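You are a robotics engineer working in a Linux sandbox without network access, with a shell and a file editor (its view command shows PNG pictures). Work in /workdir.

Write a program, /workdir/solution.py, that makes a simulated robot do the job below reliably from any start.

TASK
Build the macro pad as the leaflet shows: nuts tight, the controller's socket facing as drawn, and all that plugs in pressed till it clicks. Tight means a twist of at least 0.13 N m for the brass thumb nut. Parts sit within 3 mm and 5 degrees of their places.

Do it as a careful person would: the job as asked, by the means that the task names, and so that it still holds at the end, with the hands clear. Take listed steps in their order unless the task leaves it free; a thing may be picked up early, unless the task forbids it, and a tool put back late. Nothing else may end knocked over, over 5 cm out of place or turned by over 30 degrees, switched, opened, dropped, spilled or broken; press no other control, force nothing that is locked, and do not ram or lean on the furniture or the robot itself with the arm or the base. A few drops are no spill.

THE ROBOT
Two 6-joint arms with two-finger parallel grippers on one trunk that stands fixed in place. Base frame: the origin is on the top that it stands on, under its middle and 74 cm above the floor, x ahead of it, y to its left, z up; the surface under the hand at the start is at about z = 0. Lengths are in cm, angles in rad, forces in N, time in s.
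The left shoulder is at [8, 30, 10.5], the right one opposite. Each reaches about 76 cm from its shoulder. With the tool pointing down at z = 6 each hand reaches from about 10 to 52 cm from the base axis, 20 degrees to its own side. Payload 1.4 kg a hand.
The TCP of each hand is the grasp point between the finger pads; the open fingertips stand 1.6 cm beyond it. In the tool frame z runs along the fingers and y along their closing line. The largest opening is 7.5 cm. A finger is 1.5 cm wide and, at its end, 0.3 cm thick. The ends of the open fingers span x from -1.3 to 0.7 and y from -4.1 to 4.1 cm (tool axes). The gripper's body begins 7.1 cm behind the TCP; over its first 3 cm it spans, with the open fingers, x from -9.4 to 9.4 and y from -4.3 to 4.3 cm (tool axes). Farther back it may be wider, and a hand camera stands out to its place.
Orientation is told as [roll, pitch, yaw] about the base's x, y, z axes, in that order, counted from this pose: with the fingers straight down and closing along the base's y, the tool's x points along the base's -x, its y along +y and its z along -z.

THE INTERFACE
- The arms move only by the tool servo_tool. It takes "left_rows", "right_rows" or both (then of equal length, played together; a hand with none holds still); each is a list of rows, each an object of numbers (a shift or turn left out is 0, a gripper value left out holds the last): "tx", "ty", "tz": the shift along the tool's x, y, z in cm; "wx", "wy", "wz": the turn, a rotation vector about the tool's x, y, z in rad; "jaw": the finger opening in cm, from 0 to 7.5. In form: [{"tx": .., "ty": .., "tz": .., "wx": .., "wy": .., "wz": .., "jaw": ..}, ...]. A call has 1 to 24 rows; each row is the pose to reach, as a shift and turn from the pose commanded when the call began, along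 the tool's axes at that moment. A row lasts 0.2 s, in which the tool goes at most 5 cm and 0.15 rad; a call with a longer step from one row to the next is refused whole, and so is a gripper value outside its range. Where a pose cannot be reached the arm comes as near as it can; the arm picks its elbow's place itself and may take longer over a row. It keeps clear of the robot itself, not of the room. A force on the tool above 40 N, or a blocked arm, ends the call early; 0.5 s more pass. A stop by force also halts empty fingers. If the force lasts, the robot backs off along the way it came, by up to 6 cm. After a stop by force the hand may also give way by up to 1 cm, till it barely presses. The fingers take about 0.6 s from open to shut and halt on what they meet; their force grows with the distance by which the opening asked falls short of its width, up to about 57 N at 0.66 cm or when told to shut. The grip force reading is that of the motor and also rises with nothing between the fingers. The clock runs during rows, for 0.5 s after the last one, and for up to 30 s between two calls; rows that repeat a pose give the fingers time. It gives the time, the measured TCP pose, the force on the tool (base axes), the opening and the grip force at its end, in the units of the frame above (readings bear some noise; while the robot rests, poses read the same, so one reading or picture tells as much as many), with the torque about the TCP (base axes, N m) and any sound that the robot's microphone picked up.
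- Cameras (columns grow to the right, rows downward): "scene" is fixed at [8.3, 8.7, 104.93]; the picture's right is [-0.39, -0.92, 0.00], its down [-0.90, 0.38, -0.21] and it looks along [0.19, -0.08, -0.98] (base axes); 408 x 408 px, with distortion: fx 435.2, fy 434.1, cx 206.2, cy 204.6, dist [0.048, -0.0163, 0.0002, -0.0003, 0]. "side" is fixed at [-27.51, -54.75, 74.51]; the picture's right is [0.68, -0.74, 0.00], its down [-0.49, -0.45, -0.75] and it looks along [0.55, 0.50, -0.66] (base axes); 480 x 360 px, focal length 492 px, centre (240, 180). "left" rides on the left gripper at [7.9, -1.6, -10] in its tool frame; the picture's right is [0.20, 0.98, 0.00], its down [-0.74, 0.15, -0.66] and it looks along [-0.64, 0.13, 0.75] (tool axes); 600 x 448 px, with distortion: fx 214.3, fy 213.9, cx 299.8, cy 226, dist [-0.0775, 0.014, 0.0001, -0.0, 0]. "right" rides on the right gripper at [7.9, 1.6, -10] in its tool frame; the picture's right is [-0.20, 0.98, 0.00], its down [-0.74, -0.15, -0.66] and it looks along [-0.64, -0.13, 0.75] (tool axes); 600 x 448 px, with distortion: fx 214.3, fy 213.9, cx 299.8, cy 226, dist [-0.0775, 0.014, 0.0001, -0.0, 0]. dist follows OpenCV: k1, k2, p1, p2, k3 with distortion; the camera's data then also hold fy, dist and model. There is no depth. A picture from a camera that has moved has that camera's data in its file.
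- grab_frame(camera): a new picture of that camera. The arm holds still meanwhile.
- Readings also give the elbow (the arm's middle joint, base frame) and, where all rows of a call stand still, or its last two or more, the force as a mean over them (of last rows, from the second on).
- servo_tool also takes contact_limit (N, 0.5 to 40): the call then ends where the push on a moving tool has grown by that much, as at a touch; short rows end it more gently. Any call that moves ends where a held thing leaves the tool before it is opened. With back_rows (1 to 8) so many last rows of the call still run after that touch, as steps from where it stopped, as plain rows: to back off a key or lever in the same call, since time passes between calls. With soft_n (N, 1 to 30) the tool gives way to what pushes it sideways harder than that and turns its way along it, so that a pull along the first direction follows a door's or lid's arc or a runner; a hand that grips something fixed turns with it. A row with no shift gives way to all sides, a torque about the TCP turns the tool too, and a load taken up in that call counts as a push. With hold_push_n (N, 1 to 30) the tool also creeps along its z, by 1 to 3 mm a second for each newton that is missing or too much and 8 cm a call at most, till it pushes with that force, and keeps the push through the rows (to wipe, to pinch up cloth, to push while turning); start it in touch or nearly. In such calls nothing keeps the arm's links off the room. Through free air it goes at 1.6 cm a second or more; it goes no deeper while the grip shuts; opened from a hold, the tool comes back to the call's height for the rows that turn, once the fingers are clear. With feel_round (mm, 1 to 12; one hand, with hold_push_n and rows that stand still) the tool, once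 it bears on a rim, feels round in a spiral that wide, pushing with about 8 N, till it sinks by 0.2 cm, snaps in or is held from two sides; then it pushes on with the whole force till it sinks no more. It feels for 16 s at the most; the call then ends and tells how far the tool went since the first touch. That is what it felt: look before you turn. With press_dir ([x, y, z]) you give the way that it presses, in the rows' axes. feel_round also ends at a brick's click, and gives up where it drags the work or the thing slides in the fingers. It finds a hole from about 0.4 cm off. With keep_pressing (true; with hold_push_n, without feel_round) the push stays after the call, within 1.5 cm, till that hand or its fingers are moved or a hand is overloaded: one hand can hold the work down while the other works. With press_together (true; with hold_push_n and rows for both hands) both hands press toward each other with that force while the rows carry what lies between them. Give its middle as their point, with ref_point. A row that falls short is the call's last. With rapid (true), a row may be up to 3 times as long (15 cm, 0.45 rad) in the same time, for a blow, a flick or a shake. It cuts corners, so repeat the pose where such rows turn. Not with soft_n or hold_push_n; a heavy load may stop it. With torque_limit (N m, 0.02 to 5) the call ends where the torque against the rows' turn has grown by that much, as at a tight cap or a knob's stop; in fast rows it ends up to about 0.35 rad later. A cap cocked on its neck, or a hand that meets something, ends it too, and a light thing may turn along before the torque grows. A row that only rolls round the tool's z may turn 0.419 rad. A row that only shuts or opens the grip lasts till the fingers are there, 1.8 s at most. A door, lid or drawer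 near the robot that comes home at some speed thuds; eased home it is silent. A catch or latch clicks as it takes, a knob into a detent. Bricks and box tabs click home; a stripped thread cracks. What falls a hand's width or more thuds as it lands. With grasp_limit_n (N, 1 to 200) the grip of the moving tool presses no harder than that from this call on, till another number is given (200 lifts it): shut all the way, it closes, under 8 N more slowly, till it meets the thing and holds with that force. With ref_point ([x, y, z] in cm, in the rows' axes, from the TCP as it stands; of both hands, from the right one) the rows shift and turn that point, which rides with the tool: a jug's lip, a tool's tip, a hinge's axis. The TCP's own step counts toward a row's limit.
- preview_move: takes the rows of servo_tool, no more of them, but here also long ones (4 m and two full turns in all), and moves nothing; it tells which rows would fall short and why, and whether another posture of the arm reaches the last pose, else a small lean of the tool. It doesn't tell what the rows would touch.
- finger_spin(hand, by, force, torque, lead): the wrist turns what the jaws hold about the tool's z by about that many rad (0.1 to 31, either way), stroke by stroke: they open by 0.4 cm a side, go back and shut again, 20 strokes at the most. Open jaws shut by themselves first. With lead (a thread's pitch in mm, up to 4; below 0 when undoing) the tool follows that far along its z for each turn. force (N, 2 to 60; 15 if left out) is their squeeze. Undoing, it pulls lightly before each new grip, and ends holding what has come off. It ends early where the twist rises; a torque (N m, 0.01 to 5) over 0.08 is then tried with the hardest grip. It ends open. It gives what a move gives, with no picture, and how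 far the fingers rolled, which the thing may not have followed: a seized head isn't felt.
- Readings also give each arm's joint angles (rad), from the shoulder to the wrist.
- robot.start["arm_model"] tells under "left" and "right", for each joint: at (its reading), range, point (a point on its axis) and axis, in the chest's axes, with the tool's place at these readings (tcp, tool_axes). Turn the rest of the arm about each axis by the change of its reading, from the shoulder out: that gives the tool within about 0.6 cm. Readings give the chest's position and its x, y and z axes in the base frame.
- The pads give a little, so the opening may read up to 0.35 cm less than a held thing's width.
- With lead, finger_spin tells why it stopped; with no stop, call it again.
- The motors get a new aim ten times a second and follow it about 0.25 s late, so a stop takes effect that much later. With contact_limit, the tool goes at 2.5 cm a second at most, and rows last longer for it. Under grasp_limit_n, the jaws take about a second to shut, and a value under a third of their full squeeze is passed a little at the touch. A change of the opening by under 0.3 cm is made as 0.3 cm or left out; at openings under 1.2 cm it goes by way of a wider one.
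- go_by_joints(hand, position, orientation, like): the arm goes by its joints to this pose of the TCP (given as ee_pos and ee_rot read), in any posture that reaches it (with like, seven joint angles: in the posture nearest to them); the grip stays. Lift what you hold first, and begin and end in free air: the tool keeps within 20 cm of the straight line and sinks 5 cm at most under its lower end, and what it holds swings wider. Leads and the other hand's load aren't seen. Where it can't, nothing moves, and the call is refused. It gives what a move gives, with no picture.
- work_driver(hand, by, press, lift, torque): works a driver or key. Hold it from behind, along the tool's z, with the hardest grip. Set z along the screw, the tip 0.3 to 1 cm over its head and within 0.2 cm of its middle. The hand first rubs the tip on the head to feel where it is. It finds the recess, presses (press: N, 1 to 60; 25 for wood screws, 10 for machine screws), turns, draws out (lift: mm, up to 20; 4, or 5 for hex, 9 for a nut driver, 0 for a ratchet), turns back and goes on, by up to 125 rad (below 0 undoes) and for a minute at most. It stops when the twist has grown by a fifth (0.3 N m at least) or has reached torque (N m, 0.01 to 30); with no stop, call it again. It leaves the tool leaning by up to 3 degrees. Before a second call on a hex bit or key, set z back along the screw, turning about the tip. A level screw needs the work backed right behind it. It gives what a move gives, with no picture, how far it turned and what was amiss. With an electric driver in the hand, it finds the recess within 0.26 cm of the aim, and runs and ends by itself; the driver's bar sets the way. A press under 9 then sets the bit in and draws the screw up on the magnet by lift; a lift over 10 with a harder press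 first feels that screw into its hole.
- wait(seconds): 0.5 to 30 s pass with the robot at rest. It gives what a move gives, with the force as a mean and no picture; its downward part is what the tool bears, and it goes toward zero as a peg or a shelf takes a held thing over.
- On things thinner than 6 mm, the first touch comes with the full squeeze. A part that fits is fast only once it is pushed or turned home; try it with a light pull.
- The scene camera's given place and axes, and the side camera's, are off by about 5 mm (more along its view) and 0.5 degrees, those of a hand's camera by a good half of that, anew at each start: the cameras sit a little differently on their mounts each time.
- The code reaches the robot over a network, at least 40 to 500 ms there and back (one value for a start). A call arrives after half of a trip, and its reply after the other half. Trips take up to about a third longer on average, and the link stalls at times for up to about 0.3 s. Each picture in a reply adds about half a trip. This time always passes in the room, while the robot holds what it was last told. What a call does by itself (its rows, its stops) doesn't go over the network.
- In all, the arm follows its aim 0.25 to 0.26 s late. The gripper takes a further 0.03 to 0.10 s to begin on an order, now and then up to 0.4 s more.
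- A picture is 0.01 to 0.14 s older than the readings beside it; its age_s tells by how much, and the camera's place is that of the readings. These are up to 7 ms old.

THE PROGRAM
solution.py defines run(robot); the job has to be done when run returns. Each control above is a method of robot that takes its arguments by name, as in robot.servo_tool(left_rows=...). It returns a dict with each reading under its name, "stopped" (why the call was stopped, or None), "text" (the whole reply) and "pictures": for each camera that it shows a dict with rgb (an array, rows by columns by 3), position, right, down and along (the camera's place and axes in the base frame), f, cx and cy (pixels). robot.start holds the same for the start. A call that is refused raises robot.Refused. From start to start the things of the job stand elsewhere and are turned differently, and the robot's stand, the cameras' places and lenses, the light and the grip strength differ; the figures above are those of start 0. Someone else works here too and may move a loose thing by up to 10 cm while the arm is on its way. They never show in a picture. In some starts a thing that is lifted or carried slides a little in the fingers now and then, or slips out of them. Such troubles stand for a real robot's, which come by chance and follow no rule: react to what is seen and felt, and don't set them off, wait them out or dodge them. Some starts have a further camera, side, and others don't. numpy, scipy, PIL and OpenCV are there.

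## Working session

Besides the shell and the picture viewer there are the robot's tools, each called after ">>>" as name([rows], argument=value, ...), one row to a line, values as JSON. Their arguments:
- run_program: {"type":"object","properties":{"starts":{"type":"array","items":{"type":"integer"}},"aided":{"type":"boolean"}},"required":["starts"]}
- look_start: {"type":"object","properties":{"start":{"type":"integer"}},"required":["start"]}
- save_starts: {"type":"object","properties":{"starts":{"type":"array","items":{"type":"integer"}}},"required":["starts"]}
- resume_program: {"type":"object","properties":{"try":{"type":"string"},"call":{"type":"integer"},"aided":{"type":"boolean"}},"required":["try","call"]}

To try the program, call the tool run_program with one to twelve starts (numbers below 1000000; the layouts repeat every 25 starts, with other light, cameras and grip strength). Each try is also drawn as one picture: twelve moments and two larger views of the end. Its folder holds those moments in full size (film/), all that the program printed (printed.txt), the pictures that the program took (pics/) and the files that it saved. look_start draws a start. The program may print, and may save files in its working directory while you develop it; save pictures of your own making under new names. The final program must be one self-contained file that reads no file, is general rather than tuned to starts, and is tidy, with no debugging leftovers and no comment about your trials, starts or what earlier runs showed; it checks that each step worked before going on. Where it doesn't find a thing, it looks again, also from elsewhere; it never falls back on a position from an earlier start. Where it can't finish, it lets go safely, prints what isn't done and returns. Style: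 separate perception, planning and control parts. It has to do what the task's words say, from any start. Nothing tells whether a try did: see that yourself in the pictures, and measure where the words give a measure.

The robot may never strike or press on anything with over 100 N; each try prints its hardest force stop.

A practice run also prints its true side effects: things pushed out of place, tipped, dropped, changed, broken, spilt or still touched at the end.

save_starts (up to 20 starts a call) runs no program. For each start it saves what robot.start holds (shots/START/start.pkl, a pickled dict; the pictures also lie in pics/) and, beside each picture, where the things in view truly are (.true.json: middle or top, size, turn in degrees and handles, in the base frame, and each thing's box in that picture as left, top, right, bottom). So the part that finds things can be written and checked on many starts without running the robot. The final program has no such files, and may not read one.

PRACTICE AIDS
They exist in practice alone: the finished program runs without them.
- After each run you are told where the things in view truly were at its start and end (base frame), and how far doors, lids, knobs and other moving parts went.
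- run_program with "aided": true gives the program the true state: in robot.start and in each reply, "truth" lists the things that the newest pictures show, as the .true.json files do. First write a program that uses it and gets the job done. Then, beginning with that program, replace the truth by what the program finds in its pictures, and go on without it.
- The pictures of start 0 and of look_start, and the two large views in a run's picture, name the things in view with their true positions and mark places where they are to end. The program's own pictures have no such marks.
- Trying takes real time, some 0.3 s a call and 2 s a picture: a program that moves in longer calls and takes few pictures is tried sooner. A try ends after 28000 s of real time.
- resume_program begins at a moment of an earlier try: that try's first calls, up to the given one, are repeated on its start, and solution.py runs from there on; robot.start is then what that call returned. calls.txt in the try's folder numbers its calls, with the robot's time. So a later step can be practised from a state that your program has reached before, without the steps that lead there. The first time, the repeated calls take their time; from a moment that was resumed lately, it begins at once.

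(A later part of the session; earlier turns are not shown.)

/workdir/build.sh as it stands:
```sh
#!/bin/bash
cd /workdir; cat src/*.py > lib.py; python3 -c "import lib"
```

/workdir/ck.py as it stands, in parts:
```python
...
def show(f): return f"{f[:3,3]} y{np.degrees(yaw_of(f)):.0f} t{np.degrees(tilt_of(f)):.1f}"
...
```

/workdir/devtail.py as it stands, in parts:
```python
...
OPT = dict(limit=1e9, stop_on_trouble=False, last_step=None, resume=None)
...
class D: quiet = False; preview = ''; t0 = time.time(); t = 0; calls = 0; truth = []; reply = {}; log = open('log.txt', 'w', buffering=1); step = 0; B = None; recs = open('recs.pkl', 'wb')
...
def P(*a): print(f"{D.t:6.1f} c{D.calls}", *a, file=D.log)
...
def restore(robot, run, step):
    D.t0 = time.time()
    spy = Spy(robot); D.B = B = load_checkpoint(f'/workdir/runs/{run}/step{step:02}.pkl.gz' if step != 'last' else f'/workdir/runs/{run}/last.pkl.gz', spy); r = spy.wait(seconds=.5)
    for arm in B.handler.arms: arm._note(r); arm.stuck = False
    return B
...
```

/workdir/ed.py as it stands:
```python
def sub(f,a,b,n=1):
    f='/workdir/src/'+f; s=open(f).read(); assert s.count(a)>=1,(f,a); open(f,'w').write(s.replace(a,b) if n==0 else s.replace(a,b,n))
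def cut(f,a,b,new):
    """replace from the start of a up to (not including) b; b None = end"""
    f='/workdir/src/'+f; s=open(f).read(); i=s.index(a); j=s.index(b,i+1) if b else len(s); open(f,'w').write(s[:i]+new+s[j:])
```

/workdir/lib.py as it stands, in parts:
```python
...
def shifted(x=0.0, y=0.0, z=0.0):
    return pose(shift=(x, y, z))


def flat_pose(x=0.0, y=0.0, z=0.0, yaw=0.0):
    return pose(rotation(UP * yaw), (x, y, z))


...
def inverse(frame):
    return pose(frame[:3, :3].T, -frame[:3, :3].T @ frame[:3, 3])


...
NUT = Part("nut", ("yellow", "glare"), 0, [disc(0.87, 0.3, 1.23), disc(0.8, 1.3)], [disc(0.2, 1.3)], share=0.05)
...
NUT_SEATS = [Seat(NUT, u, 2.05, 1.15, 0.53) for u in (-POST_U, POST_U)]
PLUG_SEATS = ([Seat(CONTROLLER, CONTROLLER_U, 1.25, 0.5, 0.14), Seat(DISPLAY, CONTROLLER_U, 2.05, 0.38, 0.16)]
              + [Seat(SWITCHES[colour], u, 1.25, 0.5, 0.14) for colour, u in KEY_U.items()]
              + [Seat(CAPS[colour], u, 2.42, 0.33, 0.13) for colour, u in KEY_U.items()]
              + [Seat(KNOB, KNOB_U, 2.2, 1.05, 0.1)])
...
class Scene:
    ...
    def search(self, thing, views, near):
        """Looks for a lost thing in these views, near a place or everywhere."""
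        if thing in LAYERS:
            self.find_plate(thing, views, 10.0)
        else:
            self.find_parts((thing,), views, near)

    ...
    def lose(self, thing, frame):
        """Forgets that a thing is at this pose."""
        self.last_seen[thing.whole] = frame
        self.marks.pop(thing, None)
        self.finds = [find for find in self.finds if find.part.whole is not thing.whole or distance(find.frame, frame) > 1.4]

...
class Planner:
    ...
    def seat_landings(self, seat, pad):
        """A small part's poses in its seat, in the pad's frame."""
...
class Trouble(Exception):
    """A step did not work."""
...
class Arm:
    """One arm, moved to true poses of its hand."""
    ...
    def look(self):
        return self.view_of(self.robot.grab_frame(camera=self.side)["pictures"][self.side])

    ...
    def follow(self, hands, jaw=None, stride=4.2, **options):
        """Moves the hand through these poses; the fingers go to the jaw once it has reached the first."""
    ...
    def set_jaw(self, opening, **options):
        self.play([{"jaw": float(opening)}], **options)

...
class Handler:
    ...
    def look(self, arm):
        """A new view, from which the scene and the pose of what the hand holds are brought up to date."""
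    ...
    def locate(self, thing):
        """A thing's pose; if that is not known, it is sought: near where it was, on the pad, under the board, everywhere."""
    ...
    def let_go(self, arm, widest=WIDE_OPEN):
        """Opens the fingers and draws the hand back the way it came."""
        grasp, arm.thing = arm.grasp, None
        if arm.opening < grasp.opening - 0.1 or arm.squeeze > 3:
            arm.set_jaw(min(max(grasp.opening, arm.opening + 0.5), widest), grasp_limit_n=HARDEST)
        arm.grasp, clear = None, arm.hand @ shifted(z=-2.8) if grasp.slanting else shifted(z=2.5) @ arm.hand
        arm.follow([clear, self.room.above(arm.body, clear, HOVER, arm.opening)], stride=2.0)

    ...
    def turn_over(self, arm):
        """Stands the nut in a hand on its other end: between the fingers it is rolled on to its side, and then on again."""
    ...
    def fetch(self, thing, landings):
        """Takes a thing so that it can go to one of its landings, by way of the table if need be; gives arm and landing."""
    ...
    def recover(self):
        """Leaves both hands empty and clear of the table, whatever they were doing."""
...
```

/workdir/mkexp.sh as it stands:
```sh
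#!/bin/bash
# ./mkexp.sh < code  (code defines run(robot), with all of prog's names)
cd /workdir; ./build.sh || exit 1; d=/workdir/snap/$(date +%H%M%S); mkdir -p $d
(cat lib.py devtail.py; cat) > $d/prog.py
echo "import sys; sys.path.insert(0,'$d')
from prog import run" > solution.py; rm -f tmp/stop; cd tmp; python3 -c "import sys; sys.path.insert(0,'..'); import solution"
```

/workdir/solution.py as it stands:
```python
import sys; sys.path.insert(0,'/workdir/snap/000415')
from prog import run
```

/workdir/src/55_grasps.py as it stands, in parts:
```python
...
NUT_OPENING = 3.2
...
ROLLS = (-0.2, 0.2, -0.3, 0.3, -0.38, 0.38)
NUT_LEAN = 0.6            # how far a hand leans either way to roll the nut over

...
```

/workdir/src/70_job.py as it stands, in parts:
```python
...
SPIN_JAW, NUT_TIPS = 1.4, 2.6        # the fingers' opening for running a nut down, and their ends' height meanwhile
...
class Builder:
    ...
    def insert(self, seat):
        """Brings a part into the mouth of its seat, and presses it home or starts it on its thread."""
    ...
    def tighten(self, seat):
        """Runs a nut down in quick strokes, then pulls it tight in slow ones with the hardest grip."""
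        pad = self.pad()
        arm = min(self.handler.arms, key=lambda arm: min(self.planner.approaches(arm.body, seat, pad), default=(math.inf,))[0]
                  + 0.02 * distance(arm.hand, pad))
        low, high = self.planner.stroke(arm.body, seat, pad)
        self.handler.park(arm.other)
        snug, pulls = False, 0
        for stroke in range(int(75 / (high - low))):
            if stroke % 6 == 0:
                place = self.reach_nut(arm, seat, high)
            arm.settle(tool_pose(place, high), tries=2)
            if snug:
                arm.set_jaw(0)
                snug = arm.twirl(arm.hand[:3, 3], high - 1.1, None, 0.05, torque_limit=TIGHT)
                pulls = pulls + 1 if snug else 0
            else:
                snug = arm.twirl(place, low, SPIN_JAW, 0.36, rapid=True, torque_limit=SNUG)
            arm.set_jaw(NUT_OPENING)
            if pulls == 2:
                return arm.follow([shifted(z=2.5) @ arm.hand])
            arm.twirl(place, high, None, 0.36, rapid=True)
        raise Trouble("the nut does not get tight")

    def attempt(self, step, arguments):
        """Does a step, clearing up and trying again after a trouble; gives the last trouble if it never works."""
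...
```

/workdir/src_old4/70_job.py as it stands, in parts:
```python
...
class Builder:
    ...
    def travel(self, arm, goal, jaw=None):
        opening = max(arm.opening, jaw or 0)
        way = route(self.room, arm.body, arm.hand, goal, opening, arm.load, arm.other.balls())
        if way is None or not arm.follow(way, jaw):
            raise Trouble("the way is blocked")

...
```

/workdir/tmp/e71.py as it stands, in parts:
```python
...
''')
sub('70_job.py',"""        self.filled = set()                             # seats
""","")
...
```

View /workdir/v/a.png

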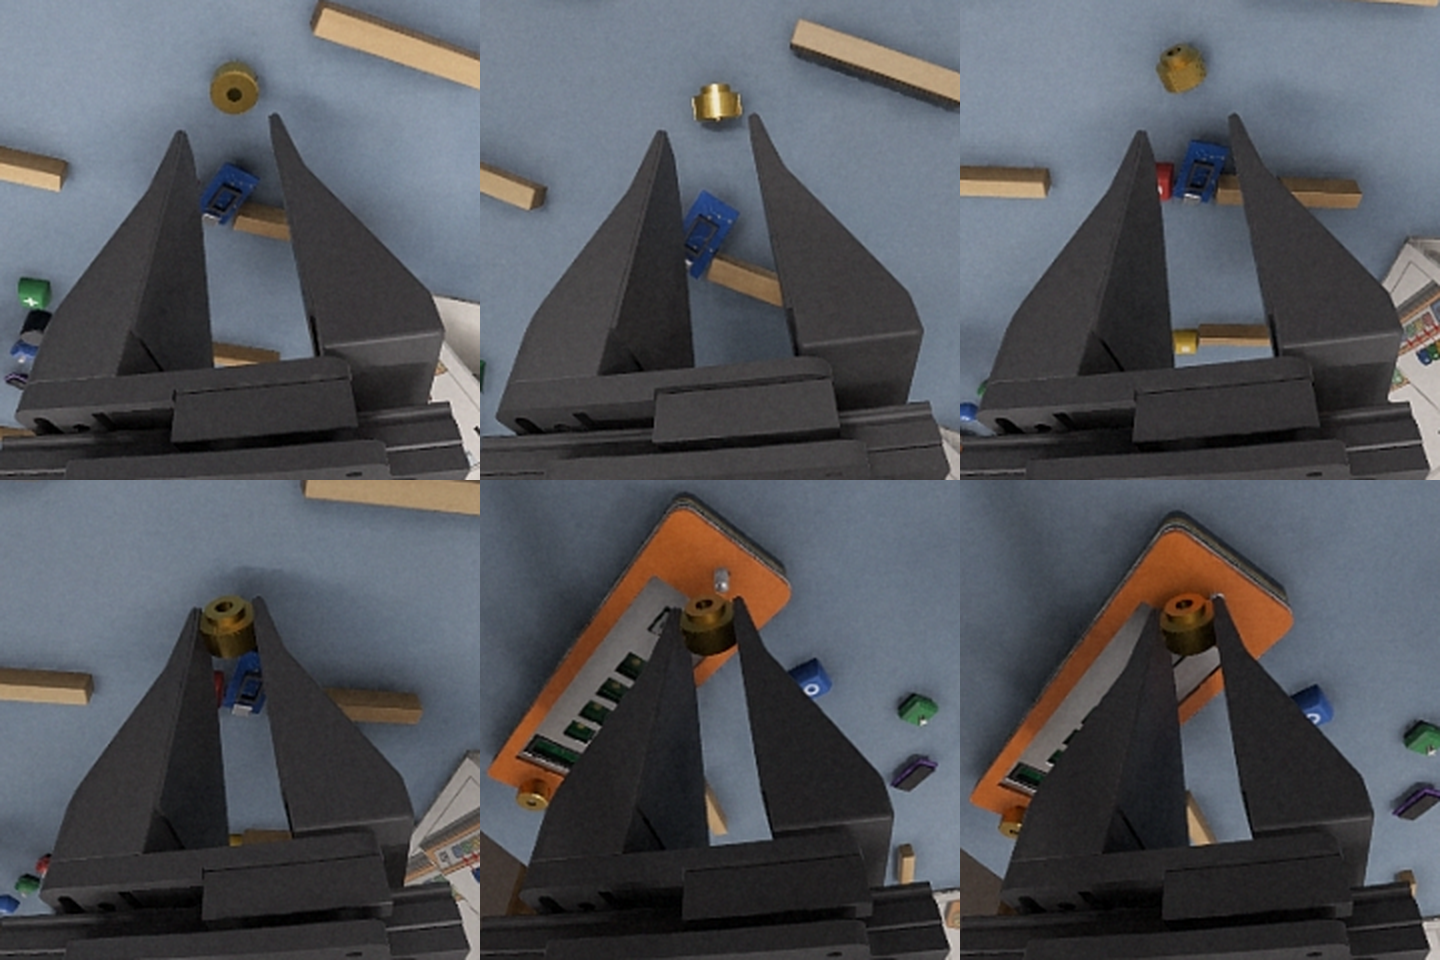

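```bash
cd /workdir && grep -h "twirl.* 0.08 " runs/066*/log.txt | grep -o " w[0-9.]* " | sort | uniq -c; grep -h "twirl.* 0.21 " runs/066*/log.txt | grep -o " w[0-9.]* " | sort | uniq -c; grep -h "twirl.* 0.08 " runs/066_start111/log.txt | tail -5; grep -h "twirl False None" runs/066*/log.txt | cut -c1-140; grep -n "NUT_OPENING =" src/*
```

```text
      2  w1.63 
      1  w1.64 
     22  w1.65 
     25  w1.66 
     25  w1.67 
    235  w1.68 
      9  w1.69 
     79  w1.7 
     11  w1.71 
     13  w1.72 
      7  w1.63 
     13  w1.64 
     15  w1.65 
      6  w1.66 
      2  w1.67 
      6  w1.68 
1937.8 c1096   twirl False 0.08 -2.89 [-0.12  0.    0.03] w1.68 gf30.2 F[-0.8, 0.3, 1.9] Tz -0.01 [(2.7, 94.0)]
1946.5 c1100   twirl False 0.08 -2.88 [-0.08  0.11 -0.01] w1.68 gf24.3 F[0.6, 0.9, -0.1] Tz -0.04 [(2.8, -71.0)]
1954.7 c1103   twirl False 0.08 -2.88 [-0.19  0.06 -0.07] w1.68 gf29.2 F[1.2, 1.0, 0.7] Tz -0.02 [(2.7, 124.0)]
1963.4 c1107   twirl False 0.08 -2.89 [-0.08  0.03 -0.05] w1.68 gf25.1 F[-0.6, 0.6, 1.9] Tz 0.05 [(2.7, -40.0)]
1972.8 c1112   twirl False 0.08 -2.89 [-0.15 -0.01 -0.01] w1.68 gf29.8 F[-1.8, 0.1, 1.2] Tz 0.06 [(2.7, 157.0)]
 484.0 c274   twirl False None -2.89 [-0.25 -0.17 -0.05] w1.68 gf57.3 F[0.3, -1.6, 5.7] Tz 0.01 [(3.1, 40.0)]
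 704.8 c393   twirl False None -2.87 [-0.1   0.14 -0.09] w1.64 gf57.1 F[0.1, -0.1, 6.3] Tz 0.05 [(3.1, -115.0)]
 639.6 c353   twirl False None -2.91 [-0.04 -0.27 -0.02] w1.63 gf54.4 F[-2.8, -1.2, 4.4] Tz 0.08 [(3.1, -80.0)]
 860.8 c471   twirl False None -2.88 [ 0.03 -0.   -0.03] w1.63 gf59.9 F[2.2, -1.5, 5.7] Tz 0.07 [(3.1, -13.0)]
 405.5 c249   twirl False None -2.91 [0.1  0.03 0.  ] w1.63 gf48.2 F[2.0, 0.7, 5.7] Tz 0.01 [(3.1, 137.0)]
 633.0 c377   twirl False None -2.93 [ 0.13 -0.03 -0.02] w1.66 gf49.0 F[2.4, -0.4, 5.1] Tz 0.0 [(3.1, -99.0)]
 583.6 c361   twirl False None -2.90 [-0.19 -0.05 -0.04] w1.65 gf47.3 F[-0.9, -1.7, 7.1] Tz 0.04 [(3.1, 100.0)]
 864.8 c535   twirl False None -2.93 [0.21 0.02 0.04] w1.68 gf45.2 F[-0.5, 2.0, 4.0] Tz 0.05 [(2.7, 106.0)]
 422.5 c272   twirl False None -2.91 [ 0.05 -0.03 -0.06] w1.66 gf51.8 F[1.7, 0.4, 6.1] Tz 0.02 [(3.1, 150.0)]
 612.0 c381   twirl False None -2.88 [ 0.06  0.03 -0.05] w1.68 gf51.6 F[2.5, -2.0, 7.6] Tz 0.06 [(3.1, -98.0)]
 414.8 c260   twirl False None -2.72 [ 0.   -0.03 -0.01] w1.65 gf47.8 F[-0.3, -1.4, 4.8] Tz 0.02 [(3.1, 90.0)]
 586.5 c369   twirl False None -2.88 [ 0.08 -0.16 -0.03] w1.68 gf52.1 F[-0.2, -1.5, 4.1] Tz 0.03 [(3.1, -23.0)]
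 462.3 c293   twirl False None -2.88 [ 0.15  0.19 -0.09] w1.65 gf48.3 F[-0.7, 0.9, 5.2] Tz 0.02 [(3.1, -39.0)]
 650.2 c401   twirl False None -2.89 [ 0.11  0.02 -0.03] w1.67 gf54.0 F[2.1, -3.0, 3.3] Tz 0.05 [(3.1, 87.0)]
 427.0 c248   twirl False None -2.90 [ 0.04 -0.   -0.02] w1.64 gf48.8 F[0.3, -1.6, 3.3] Tz 0.06 [(3.1, -142.0)]
 653.2 c366   twirl False None -2.90 [ 0.02 -0.2  -0.  ] w1.67 gf55.2 F[0.4, -3.1, 3.1] Tz 0.05 [(3.1, -98.0)]
 429.7 c250   twirl False None -2.90 [-0.14 -0.32 -0.03] w1.64 gf45.8 F[-1.7, -2.8, 4.8] Tz 0.04 [(3.1, 89.0)]
 638.0 c371   twirl False None -2.88 [-0.08  0.23 -0.09] w1.68 gf51.3 F[-2.4, -1.4, 5.1] Tz 0.04 [(3.1, -115.0)]
 395.2 c219   twirl False None -2.89 [ 0.14 -0.08 -0.04] w1.66 gf55.6 F[1.7, 0.6, 5.9] Tz 0.03 [(3.1, 84.0)]
 595.2 c322   twirl False None -2.90 [ 0.12 -0.27 -0.01] w1.64 gf58.0 F[0.7, -1.6, 6.5] Tz 0.03 [(3.1, 32.0)]
 481.1 c246   twirl False None -2.91 [ 0.12 -0.05 -0.04] w1.68 gf52.6 F[0.7, -0.1, 6.3] Tz -0.02 [(3.1, -81.0)]
 695.7 c346   twirl False None -2.87 [-0.08  0.05 -0.06] w1.65 gf59.1 F[0.6, 3.3, 3.5] Tz 0.03 [(3.1, 70.0)]
 490.4 c300   twirl False None -2.89 [ 0.15 -0.25 -0.08] w1.64 gf51.2 F[1.3, -1.5, 6.9] Tz 0.06 [(3.1, 24.0)]
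 671.2 c400   twirl False None -2.87 [ 0.12  0.03 -0.05] w1.64 gf56.2 F[1.7, 0.1, 4.7] Tz 0.04 [(3.1, 154.0)]
src/55_grasps.py:7:NUT_OPENING = 3.2
```

```bash
cd /workdir && python3 - <<'E'
from ed import *
sub('55_grasps.py', "NUT_LEAN = 0.6 ", "NUT_LEAN = 0.63")
sub('70_job.py', '''        """Runs a nut down in quick strokes, then pulls it tight in slow ones with the hardest grip."""
        pad = self.pad()
''', '''        """Runs a nut down in quick strokes, then pulls it tight in slow ones with the hardest grip."""
        self.insert(seat)
        pad = self.pad()
''')
sub('70_job.py', '''            arm.set_jaw(NUT_OPENING)
            if pulls == 2:
                return arm.follow([shifted(z=2.5) @ arm.hand])
''', '''            empty = arm.opening < SPIN_JAW + 0.1
            arm.set_jaw(NUT_OPENING)
            if empty or pulls == 2:
                break
''')
E
grep -n "def tighten" -A32 src/70_job.py; python3 - <<'E'
import re,glob
for f in sorted(glob.glob('/workdir/runs/06[56]*/log.txt')):
    L=open(f).read().split('\n'); out=[]
    for i,l in enumerate(L):
        if 'twirl False None' in l:
            s=[x for x in L[:i] if ' seek ' in x][-1]; r=[x for x in L[:i] if '  rim ' in x][-1]
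            zs=[float(m.split()[2]) for m in re.findall(r'\[([^\]]*)\]',s)]
            w=re.findall(r"W(-?[\d.]+)$",s.strip())
            dz=float(re.search(r'\[([^\]]*)\]',l)[1].split()[2])
            hs=[1.15]+[z for z in zs if z>1.08]
            import numpy as np
            last=float(w[0]) if w else zs[-1] if zs else float(re.search(r'\[([^\]]*)\]',r)[1].split()[2])
            out.append(round(max(1.15,np.median(hs))-last-dz,2))
    print(f[-22:-8],out)
E
```

```text
310:    def tighten(self, seat):
311-        """Runs a nut down in quick strokes, then pulls it tight in slow ones with the hardest grip."""
312-        self.insert(seat)
313-        pad = self.pad()
314-        arm = min(self.handler.arms, key=lambda arm: min(self.planner.approaches(arm.body, seat, pad), default=(math.inf,))[0]
315-                  + 0.02 * distance(arm.hand, pad))
316-        low, high = self.planner.stroke(arm.body, seat, pad)
317-        self.handler.park(arm.other)
318-        snug, pulls = False, 0
319-        for stroke in range(int(75 / (high - low))):
320-            if stroke % 6 == 0:
321-                place = self.reach_nut(arm, seat, high)
322-            arm.settle(tool_pose(place, high), tries=2)
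323-            if snug:
324-                arm.set_jaw(0)
325-                snug = arm.twirl(arm.hand[:3, 3], high - 1.1, None, 0.05, torque_limit=TIGHT)
326-                pulls = pulls + 1 if snug else 0
327-            else:
328-                snug = arm.twirl(place, low, SPIN_JAW, 0.36, rapid=True, torque_limit=SNUG)
329-            empty = arm.opening < SPIN_JAW + 0.1
330-            arm.set_jaw(NUT_OPENING)
331-            if empty or pulls == 2:
332-                break
333-            arm.twirl(place, high, None, 0.36, rapid=True)
334-        raise Trouble("the nut does not get tight")
335-
336-    def attempt(self, step, arguments):
337-        """Does a step, clearing up and trying again after a trouble; gives the last trouble if it never works."""
338-        trouble = None
339-        for _ in range(ATTEMPTS):
340-            try:
341-                self.handler.recover()
342-                step(*arguments)
s/065_start101 [0.48, 0.49]
ns/065_start82 []
ns/065_start83 [np.float64(0.47), 0.71]
ns/065_start84 [0.37, np.float64(0.57)]
ns/065_start86 []
ns/065_start87 [np.float64(0.4), 0.78]
ns/065_start88 [0.78, 0.32]
ns/065_start89 [np.float64(0.42), 0.78]
ns/065_start91 [0.78, 0.76]
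ns/065_start93 [0.53, 0.33]
ns/065_start96 [0.38, 0.75]
ns/065_start98 [0.46, 0.37]
s/066_start100 [0.46, 0.54]
s/066_start107 [0.75, 0.48]
s/066_start108 [0.75, np.float64(0.74)]
s/066_start111 [0.4, 0.42]
ns/066_start77 [0.36, 0.77]
ns/066_start78 [np.float64(0.73), 0.73]
ns/066_start80 [0.43, 0.7]
ns/066_start81 [0.76, 0.37]
ns/066_start85 [0.45, 0.74]
ns/066_start94 [0.46, 0.74]
ns/066_start97 [0.76, 0.4]
ns/066_start99 [0.44, 0.69]
```

```bash
cd /workdir && python3 - <<'E'
from ed import *
sub('70_job.py', '''with the hardest grip."""
        self.insert(seat)
''', '''with the hardest grip."""
        self.insert(seat)      # again, if the post has turned out to be bare
''')
sub('70_job.py', "snug, pulls = False, 0", "snug, bare, pulls = False, False, 0")
sub('70_job.py', "empty = arm.opening < SPIN_JAW + 0.1", "bare = arm.opening < SPIN_JAW + 0.1")
sub('70_job.py', "if empty or pulls == 2:", "if bare or pulls == 2:")
sub('70_job.py', '''        raise Trouble("the nut does not get tight")
''', '''        arm.follow([shifted(z=2.5) @ arm.hand])
        if bare:
            self.scene.filled.discard(seat)
            self.scene.lose(NUT, pad @ shifted(*seat.place))
            self.handler.look(arm)
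            raise Trouble("there is no nut on the post")
        if pulls < 2:
            raise Trouble("the nut does not get tight")
''')
E
cat > tmp/exp21.py <<'E'
def nuts(): return [(t['centre'], t['tilt']) for t in D.truth if 'nut' in t['name']]
def run(robot):
    global NUT_LEAN
    B = restore(robot, '066_start111', 10); H = B.handler; S = B.scene; Pl = B.planner
    S.filled = {NUT_SEATS[0]}; B.finds = collections.defaultdict(list); B.misses = collections.defaultdict(list)
    seat = NUT_SEATS[1]; OPT['limit'] = 520
    old = Arm.set_jaw
    def set_jaw(arm, opening, **k):
        old(arm, opening, **k)
        if opening > 2 and 'turn_over' in [f.name for f in traceback.extract_stack()] and 'close_on' not in [f.name for f in traceback.extract_stack()]:
            arm.look(); P('   opened', nuts(), show(arm.hand))
    Arm.set_jaw = set_jaw
    try:
        try:
            arm, target = H.fetch(NUT, Pl.seat_landings(seat, B.pad()))
            NUT_LEAN = 0.7
            P('TURN OVER'); H.turn_over(arm)
            P('after', nuts())
        except Trouble as t: P('T', t)
        NUT_LEAN = 0.63
        if any(t > 170 for _, t in nuts()):
            P('=== insert', B.attempt(B.insert, (seat,)))
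            P('after', nuts())
        P('=== salvage', time.time() - D.t0)
        sw = PLUG_SEATS[3]
        H.recover(); arm, target = H.fetch(sw.part, Pl.seat_landings(sw, B.pad()))
        hand = S.pad @ shifted(1.2, 0.4, 2.6) @ target @ flat_pose(yaw=0.4) @ inverse(arm.held)
        H.travel(arm, hand); S.last_seen[sw.part] = arm.hand @ arm.held; H.let_go(arm); H.look(arm)
        P('dropped', [(t['centre'], t['tilt']) for t in D.truth if 'yellow key s' in t['name']])
        for _ in range(3):
            try:
                H.recover(); P('located', show(H.locate(sw.part))); break
            except Trouble as t: pass
    except Enough: pass
    P('end real', time.time() - D.t0)
E
./mkexp.sh < tmp/exp21.py
```

```text
(no output)
```

>>> resume_program(try="066_start111", call=448, aided=true)

```text
start 111: the program ran to its end; ended at 872 s after 118 calls; force stops 0; side effects: none; picture: runs/068_start111/film.png
truly, at the start (base frame, cm): macro pad base middle [15.4, -62.0, 1.6], turned -69.0 degrees; cork sheet middle [41.0, -37.0, 1.3], turned -90.0 degrees; green circuit board middle [39.6, -58.9, 2.5], turned 86.0 degrees; white spacer middle [39.6, -61.5, 1.3], turned -90.0 degrees; macro pad switch plate middle [24.0, -14.8, 1.4], turned -90.0 degrees; orange top frame middle [40.8, -15.5, 1.4], turned -90.0 degrees; brass thumb nut middle [13.8, -39.5, 0.7], turned 137.0 degrees; brass thumb nut middle [48.6, -10.8, 0.7], turned -38.0 degrees; blue controller board middle [35.1, -18.4, 0.6], turned 167.0 degrees; small display middle [25.0, -42.9, 0.5], turned 53.0 degrees; red key switch middle [21.5, -38.7, 0.8], turned -129.0 degrees; yellow key switch middle [32.4, -58.5, 0.8], turned -52.0 degrees; green key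 switch middle [18.7, -42.9, 0.8], turned 140.0 degrees; blue key switch middle [25.3, -37.0, 0.8], turned -120.0 degrees; red keycap middle [33.0, -19.3, 0.6], turned 2.0 degrees; yellow keycap middle [35.1, -34.2, 0.6], turned -86.0 degrees
truly, at the end (base frame, cm): macro pad base middle [12.3, -57.9, 1.6], turned -54.0 degrees; cork sheet middle [12.3, -57.9, 1.0], turned 126.0 degrees; green circuit board middle [12.3, -57.9, 2.1], turned 126.0 degrees; white spacer middle [12.4, -57.9, 1.4], turned -54.0 degrees; macro pad switch plate middle [12.3, -57.9, 1.6], turned 126.0 degrees; orange top frame middle [12.4, -57.9, 1.9], turned 126.0 degrees; brass thumb nut middle [17.5, -65.0, 2.7], turned -128.0 degrees; brass thumb nut middle [40.1, -14.9, 0.7], turned -35.0 degrees; blue controller board middle [35.1, -18.4, 0.6], turned 167.0 degrees; small display middle [25.0, -42.9, 0.5], turned 53.0 degrees; red key switch middle [21.5, -38.7, 0.8], turned -129.0 degrees; yellow key switch middle [6.7, -61.4, 0.8], turned -142.0 degrees; green key switch middle [18.7, -42.9, 0.8], turned 140.0 degrees; blue key switch middle [25.3, -37.0, 0.8], turned -120.0 degrees; red keycap middle [33.0, -19.3, 0.6], turned 2.0 degrees; yellow keycap middle [35.1, -34.2, 0.6], turned -86.0 degrees
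```

```bash
cd /workdir; ls runs | tail -1; cut -c1-200 runs/068*/log.txt | grep -v "  pad \|in hand"
```

```text
068_start111
 736.8 c1 take nut [ 48.63 -10.69   0.  ] y-1 t0.0 right cost 0.1 yaw 135 at [0.   0.   1.96] pitch 0 fit=True touch=False
 743.4 c4   confirm [-0.03  0.05  0.    0.    0.    0.  ] true-bel [ 0.   -0.16  0.05] dy0 tilt0 ['ut 0.90']
 754.8 c17   shut w1.65 tips 0.74 moved 0.29
 759.6 c21   shut w1.65 tips 0.62 moved -0.00
 764.0 c25   shut w1.65 tips 0.55 moved -0.05
 768.5 c29   shut w1.65 tips 0.24 moved -0.13
 768.5 c29   closed w1.65 gf46.2 F[1.0, 0.7, -0.8] [ 0.07 -0.11  0.16  0.49 -0.06  0.5 ]
 770.1 c31   taken w1.65 gf46.1 F[3.1, 1.9, -0.7] held [0.01 0.01 0.18 0.   0.   0.  ] true-bel [ 0.06 -0.04 -0.07] dy-0 tilt0
 770.1 c31 TURN OVER
 770.1 c31 TROUBLE there is no room to turn the nut over ['_run_module_as_main', '_run_code', '<module>', 'turn_over']
 770.1 c31    held [ 48.64 -10.56   2.92] y-1 t0.2 true-bel [ 0.06 -0.04 -0.07] dy-0 tilt0 w1.65 gf46.1 F[3.1, 1.9, -0.7]
 770.1 c31 T there is no room to turn the nut over
 770.1 c31 === salvage 54.09831762313843
 770.1 c31 put nut [ 40. -15.   0.] y-1 t0.0
 784.8 c38   put [ 39.94 -14.83   0.  ] y-2 t0.0 true-bel [ 0.16 -0.07  0.05] dy-0 tilt0
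 784.8 c38 take yellow switch [ 32.29 -58.62   0.  ] y35 t0.0 right cost 0.3 yaw 0 at [0.   0.   2.33] pitch 0 fit=True touch=False
 788.8 c40   confirm [-0.03  0.    0.    0.    0.    3.89] true-bel [0.14 0.13 0.05] dy-1 tilt0 ['ch 0.98']
 797.8 c50   shut w1.36 tips 0.90 moved 0.15
 803.0 c54   shut w1.36 tips 0.86 moved -0.03
 803.0 c54   closed w1.36 gf51.6 F[-0.1, -0.7, -0.7] [ 0.07  0.   -0.09  0.2   0.14  0.11]
 804.6 c56   taken w1.36 gf52.3 F[-0.2, 0.7, -1.8] held [ 0.07  0.   -0.09  0.    0.    0.  ] true-bel [0.24 0.1  0.05] dy0 tilt1
 810.2 c60 dropped [([12.3, -58.3, 2.5], 0)]
 810.2 c60 search yellow switch 1 views: None
 814.8 c64 tour 2 views
 814.8 c64 search yellow switch 2 views: None
 831.7 c82   shut w1.97 tips 2.11 moved -0.01
 831.7 c82   closed w1.97 gf5.9 F[-1.1, 0.7, 0.6] [-0.13 -0.04  0.09 -0.21 -0.09  0.12]
 834.0 c83    ! ['stopped in row 5 (right hand): the held thing left the tool; the commanded pose is now the measured one']
 834.0 c83 TROUBLE the yellow switch has slipped ['<module>', 'locate', 'salvage', 'follow', 'play']
 834.0 c83    held [ 11.95 -58.24   4.46] y125 t0.5 true-bel [-0.15 -0.06 -2.71] dy11 tilt0 w0.26 gf0.1 F[0.6, -1.1, 0.5]
 836.2 c86 search yellow switch 1 views: None
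 841.6 c90 tour 2 views
 841.6 c90 search yellow switch 2 views: None
 861.9 c110   shut w1.51 tips 2.08 moved -0.20
 861.9 c110   closed w1.51 gf6.0 F[-0.7, -0.3, -0.4] [ 0.09  0.02  0.22  0.05  0.33 -0.19]
 863.5 c111 put yellow switch [  6. -61.   0.] y126 t0.0
 871.4 c118   put [  6. -61.   0.] y126 t0.0 true-bel [ 0.7  -0.4   0.05] dy2 tilt0
 871.4 c118 search yellow switch 1 views: [  6.41 -61.46   0.  ] y37 t0.0 true-bel [0.29 0.06 0.05] dy1 tilt0
 871.4 c118 located [  6.41 -61.46   0.  ] y37 t0.0
 871.4 c118 end real 222.12576389312744
```

```bash
cd /workdir && python3 - <<'E'
from ed import *
sub('55_grasps.py', "NUT_LEAN = 0.63", "NUT_LEAN = 0.6 ")
E
./build.sh && cp lib.py solution.py && cp -r src src_C && python3 -m pyflakes solution.py 2>&1 | head
```

```text
python3.13: No module named pyflakes
```

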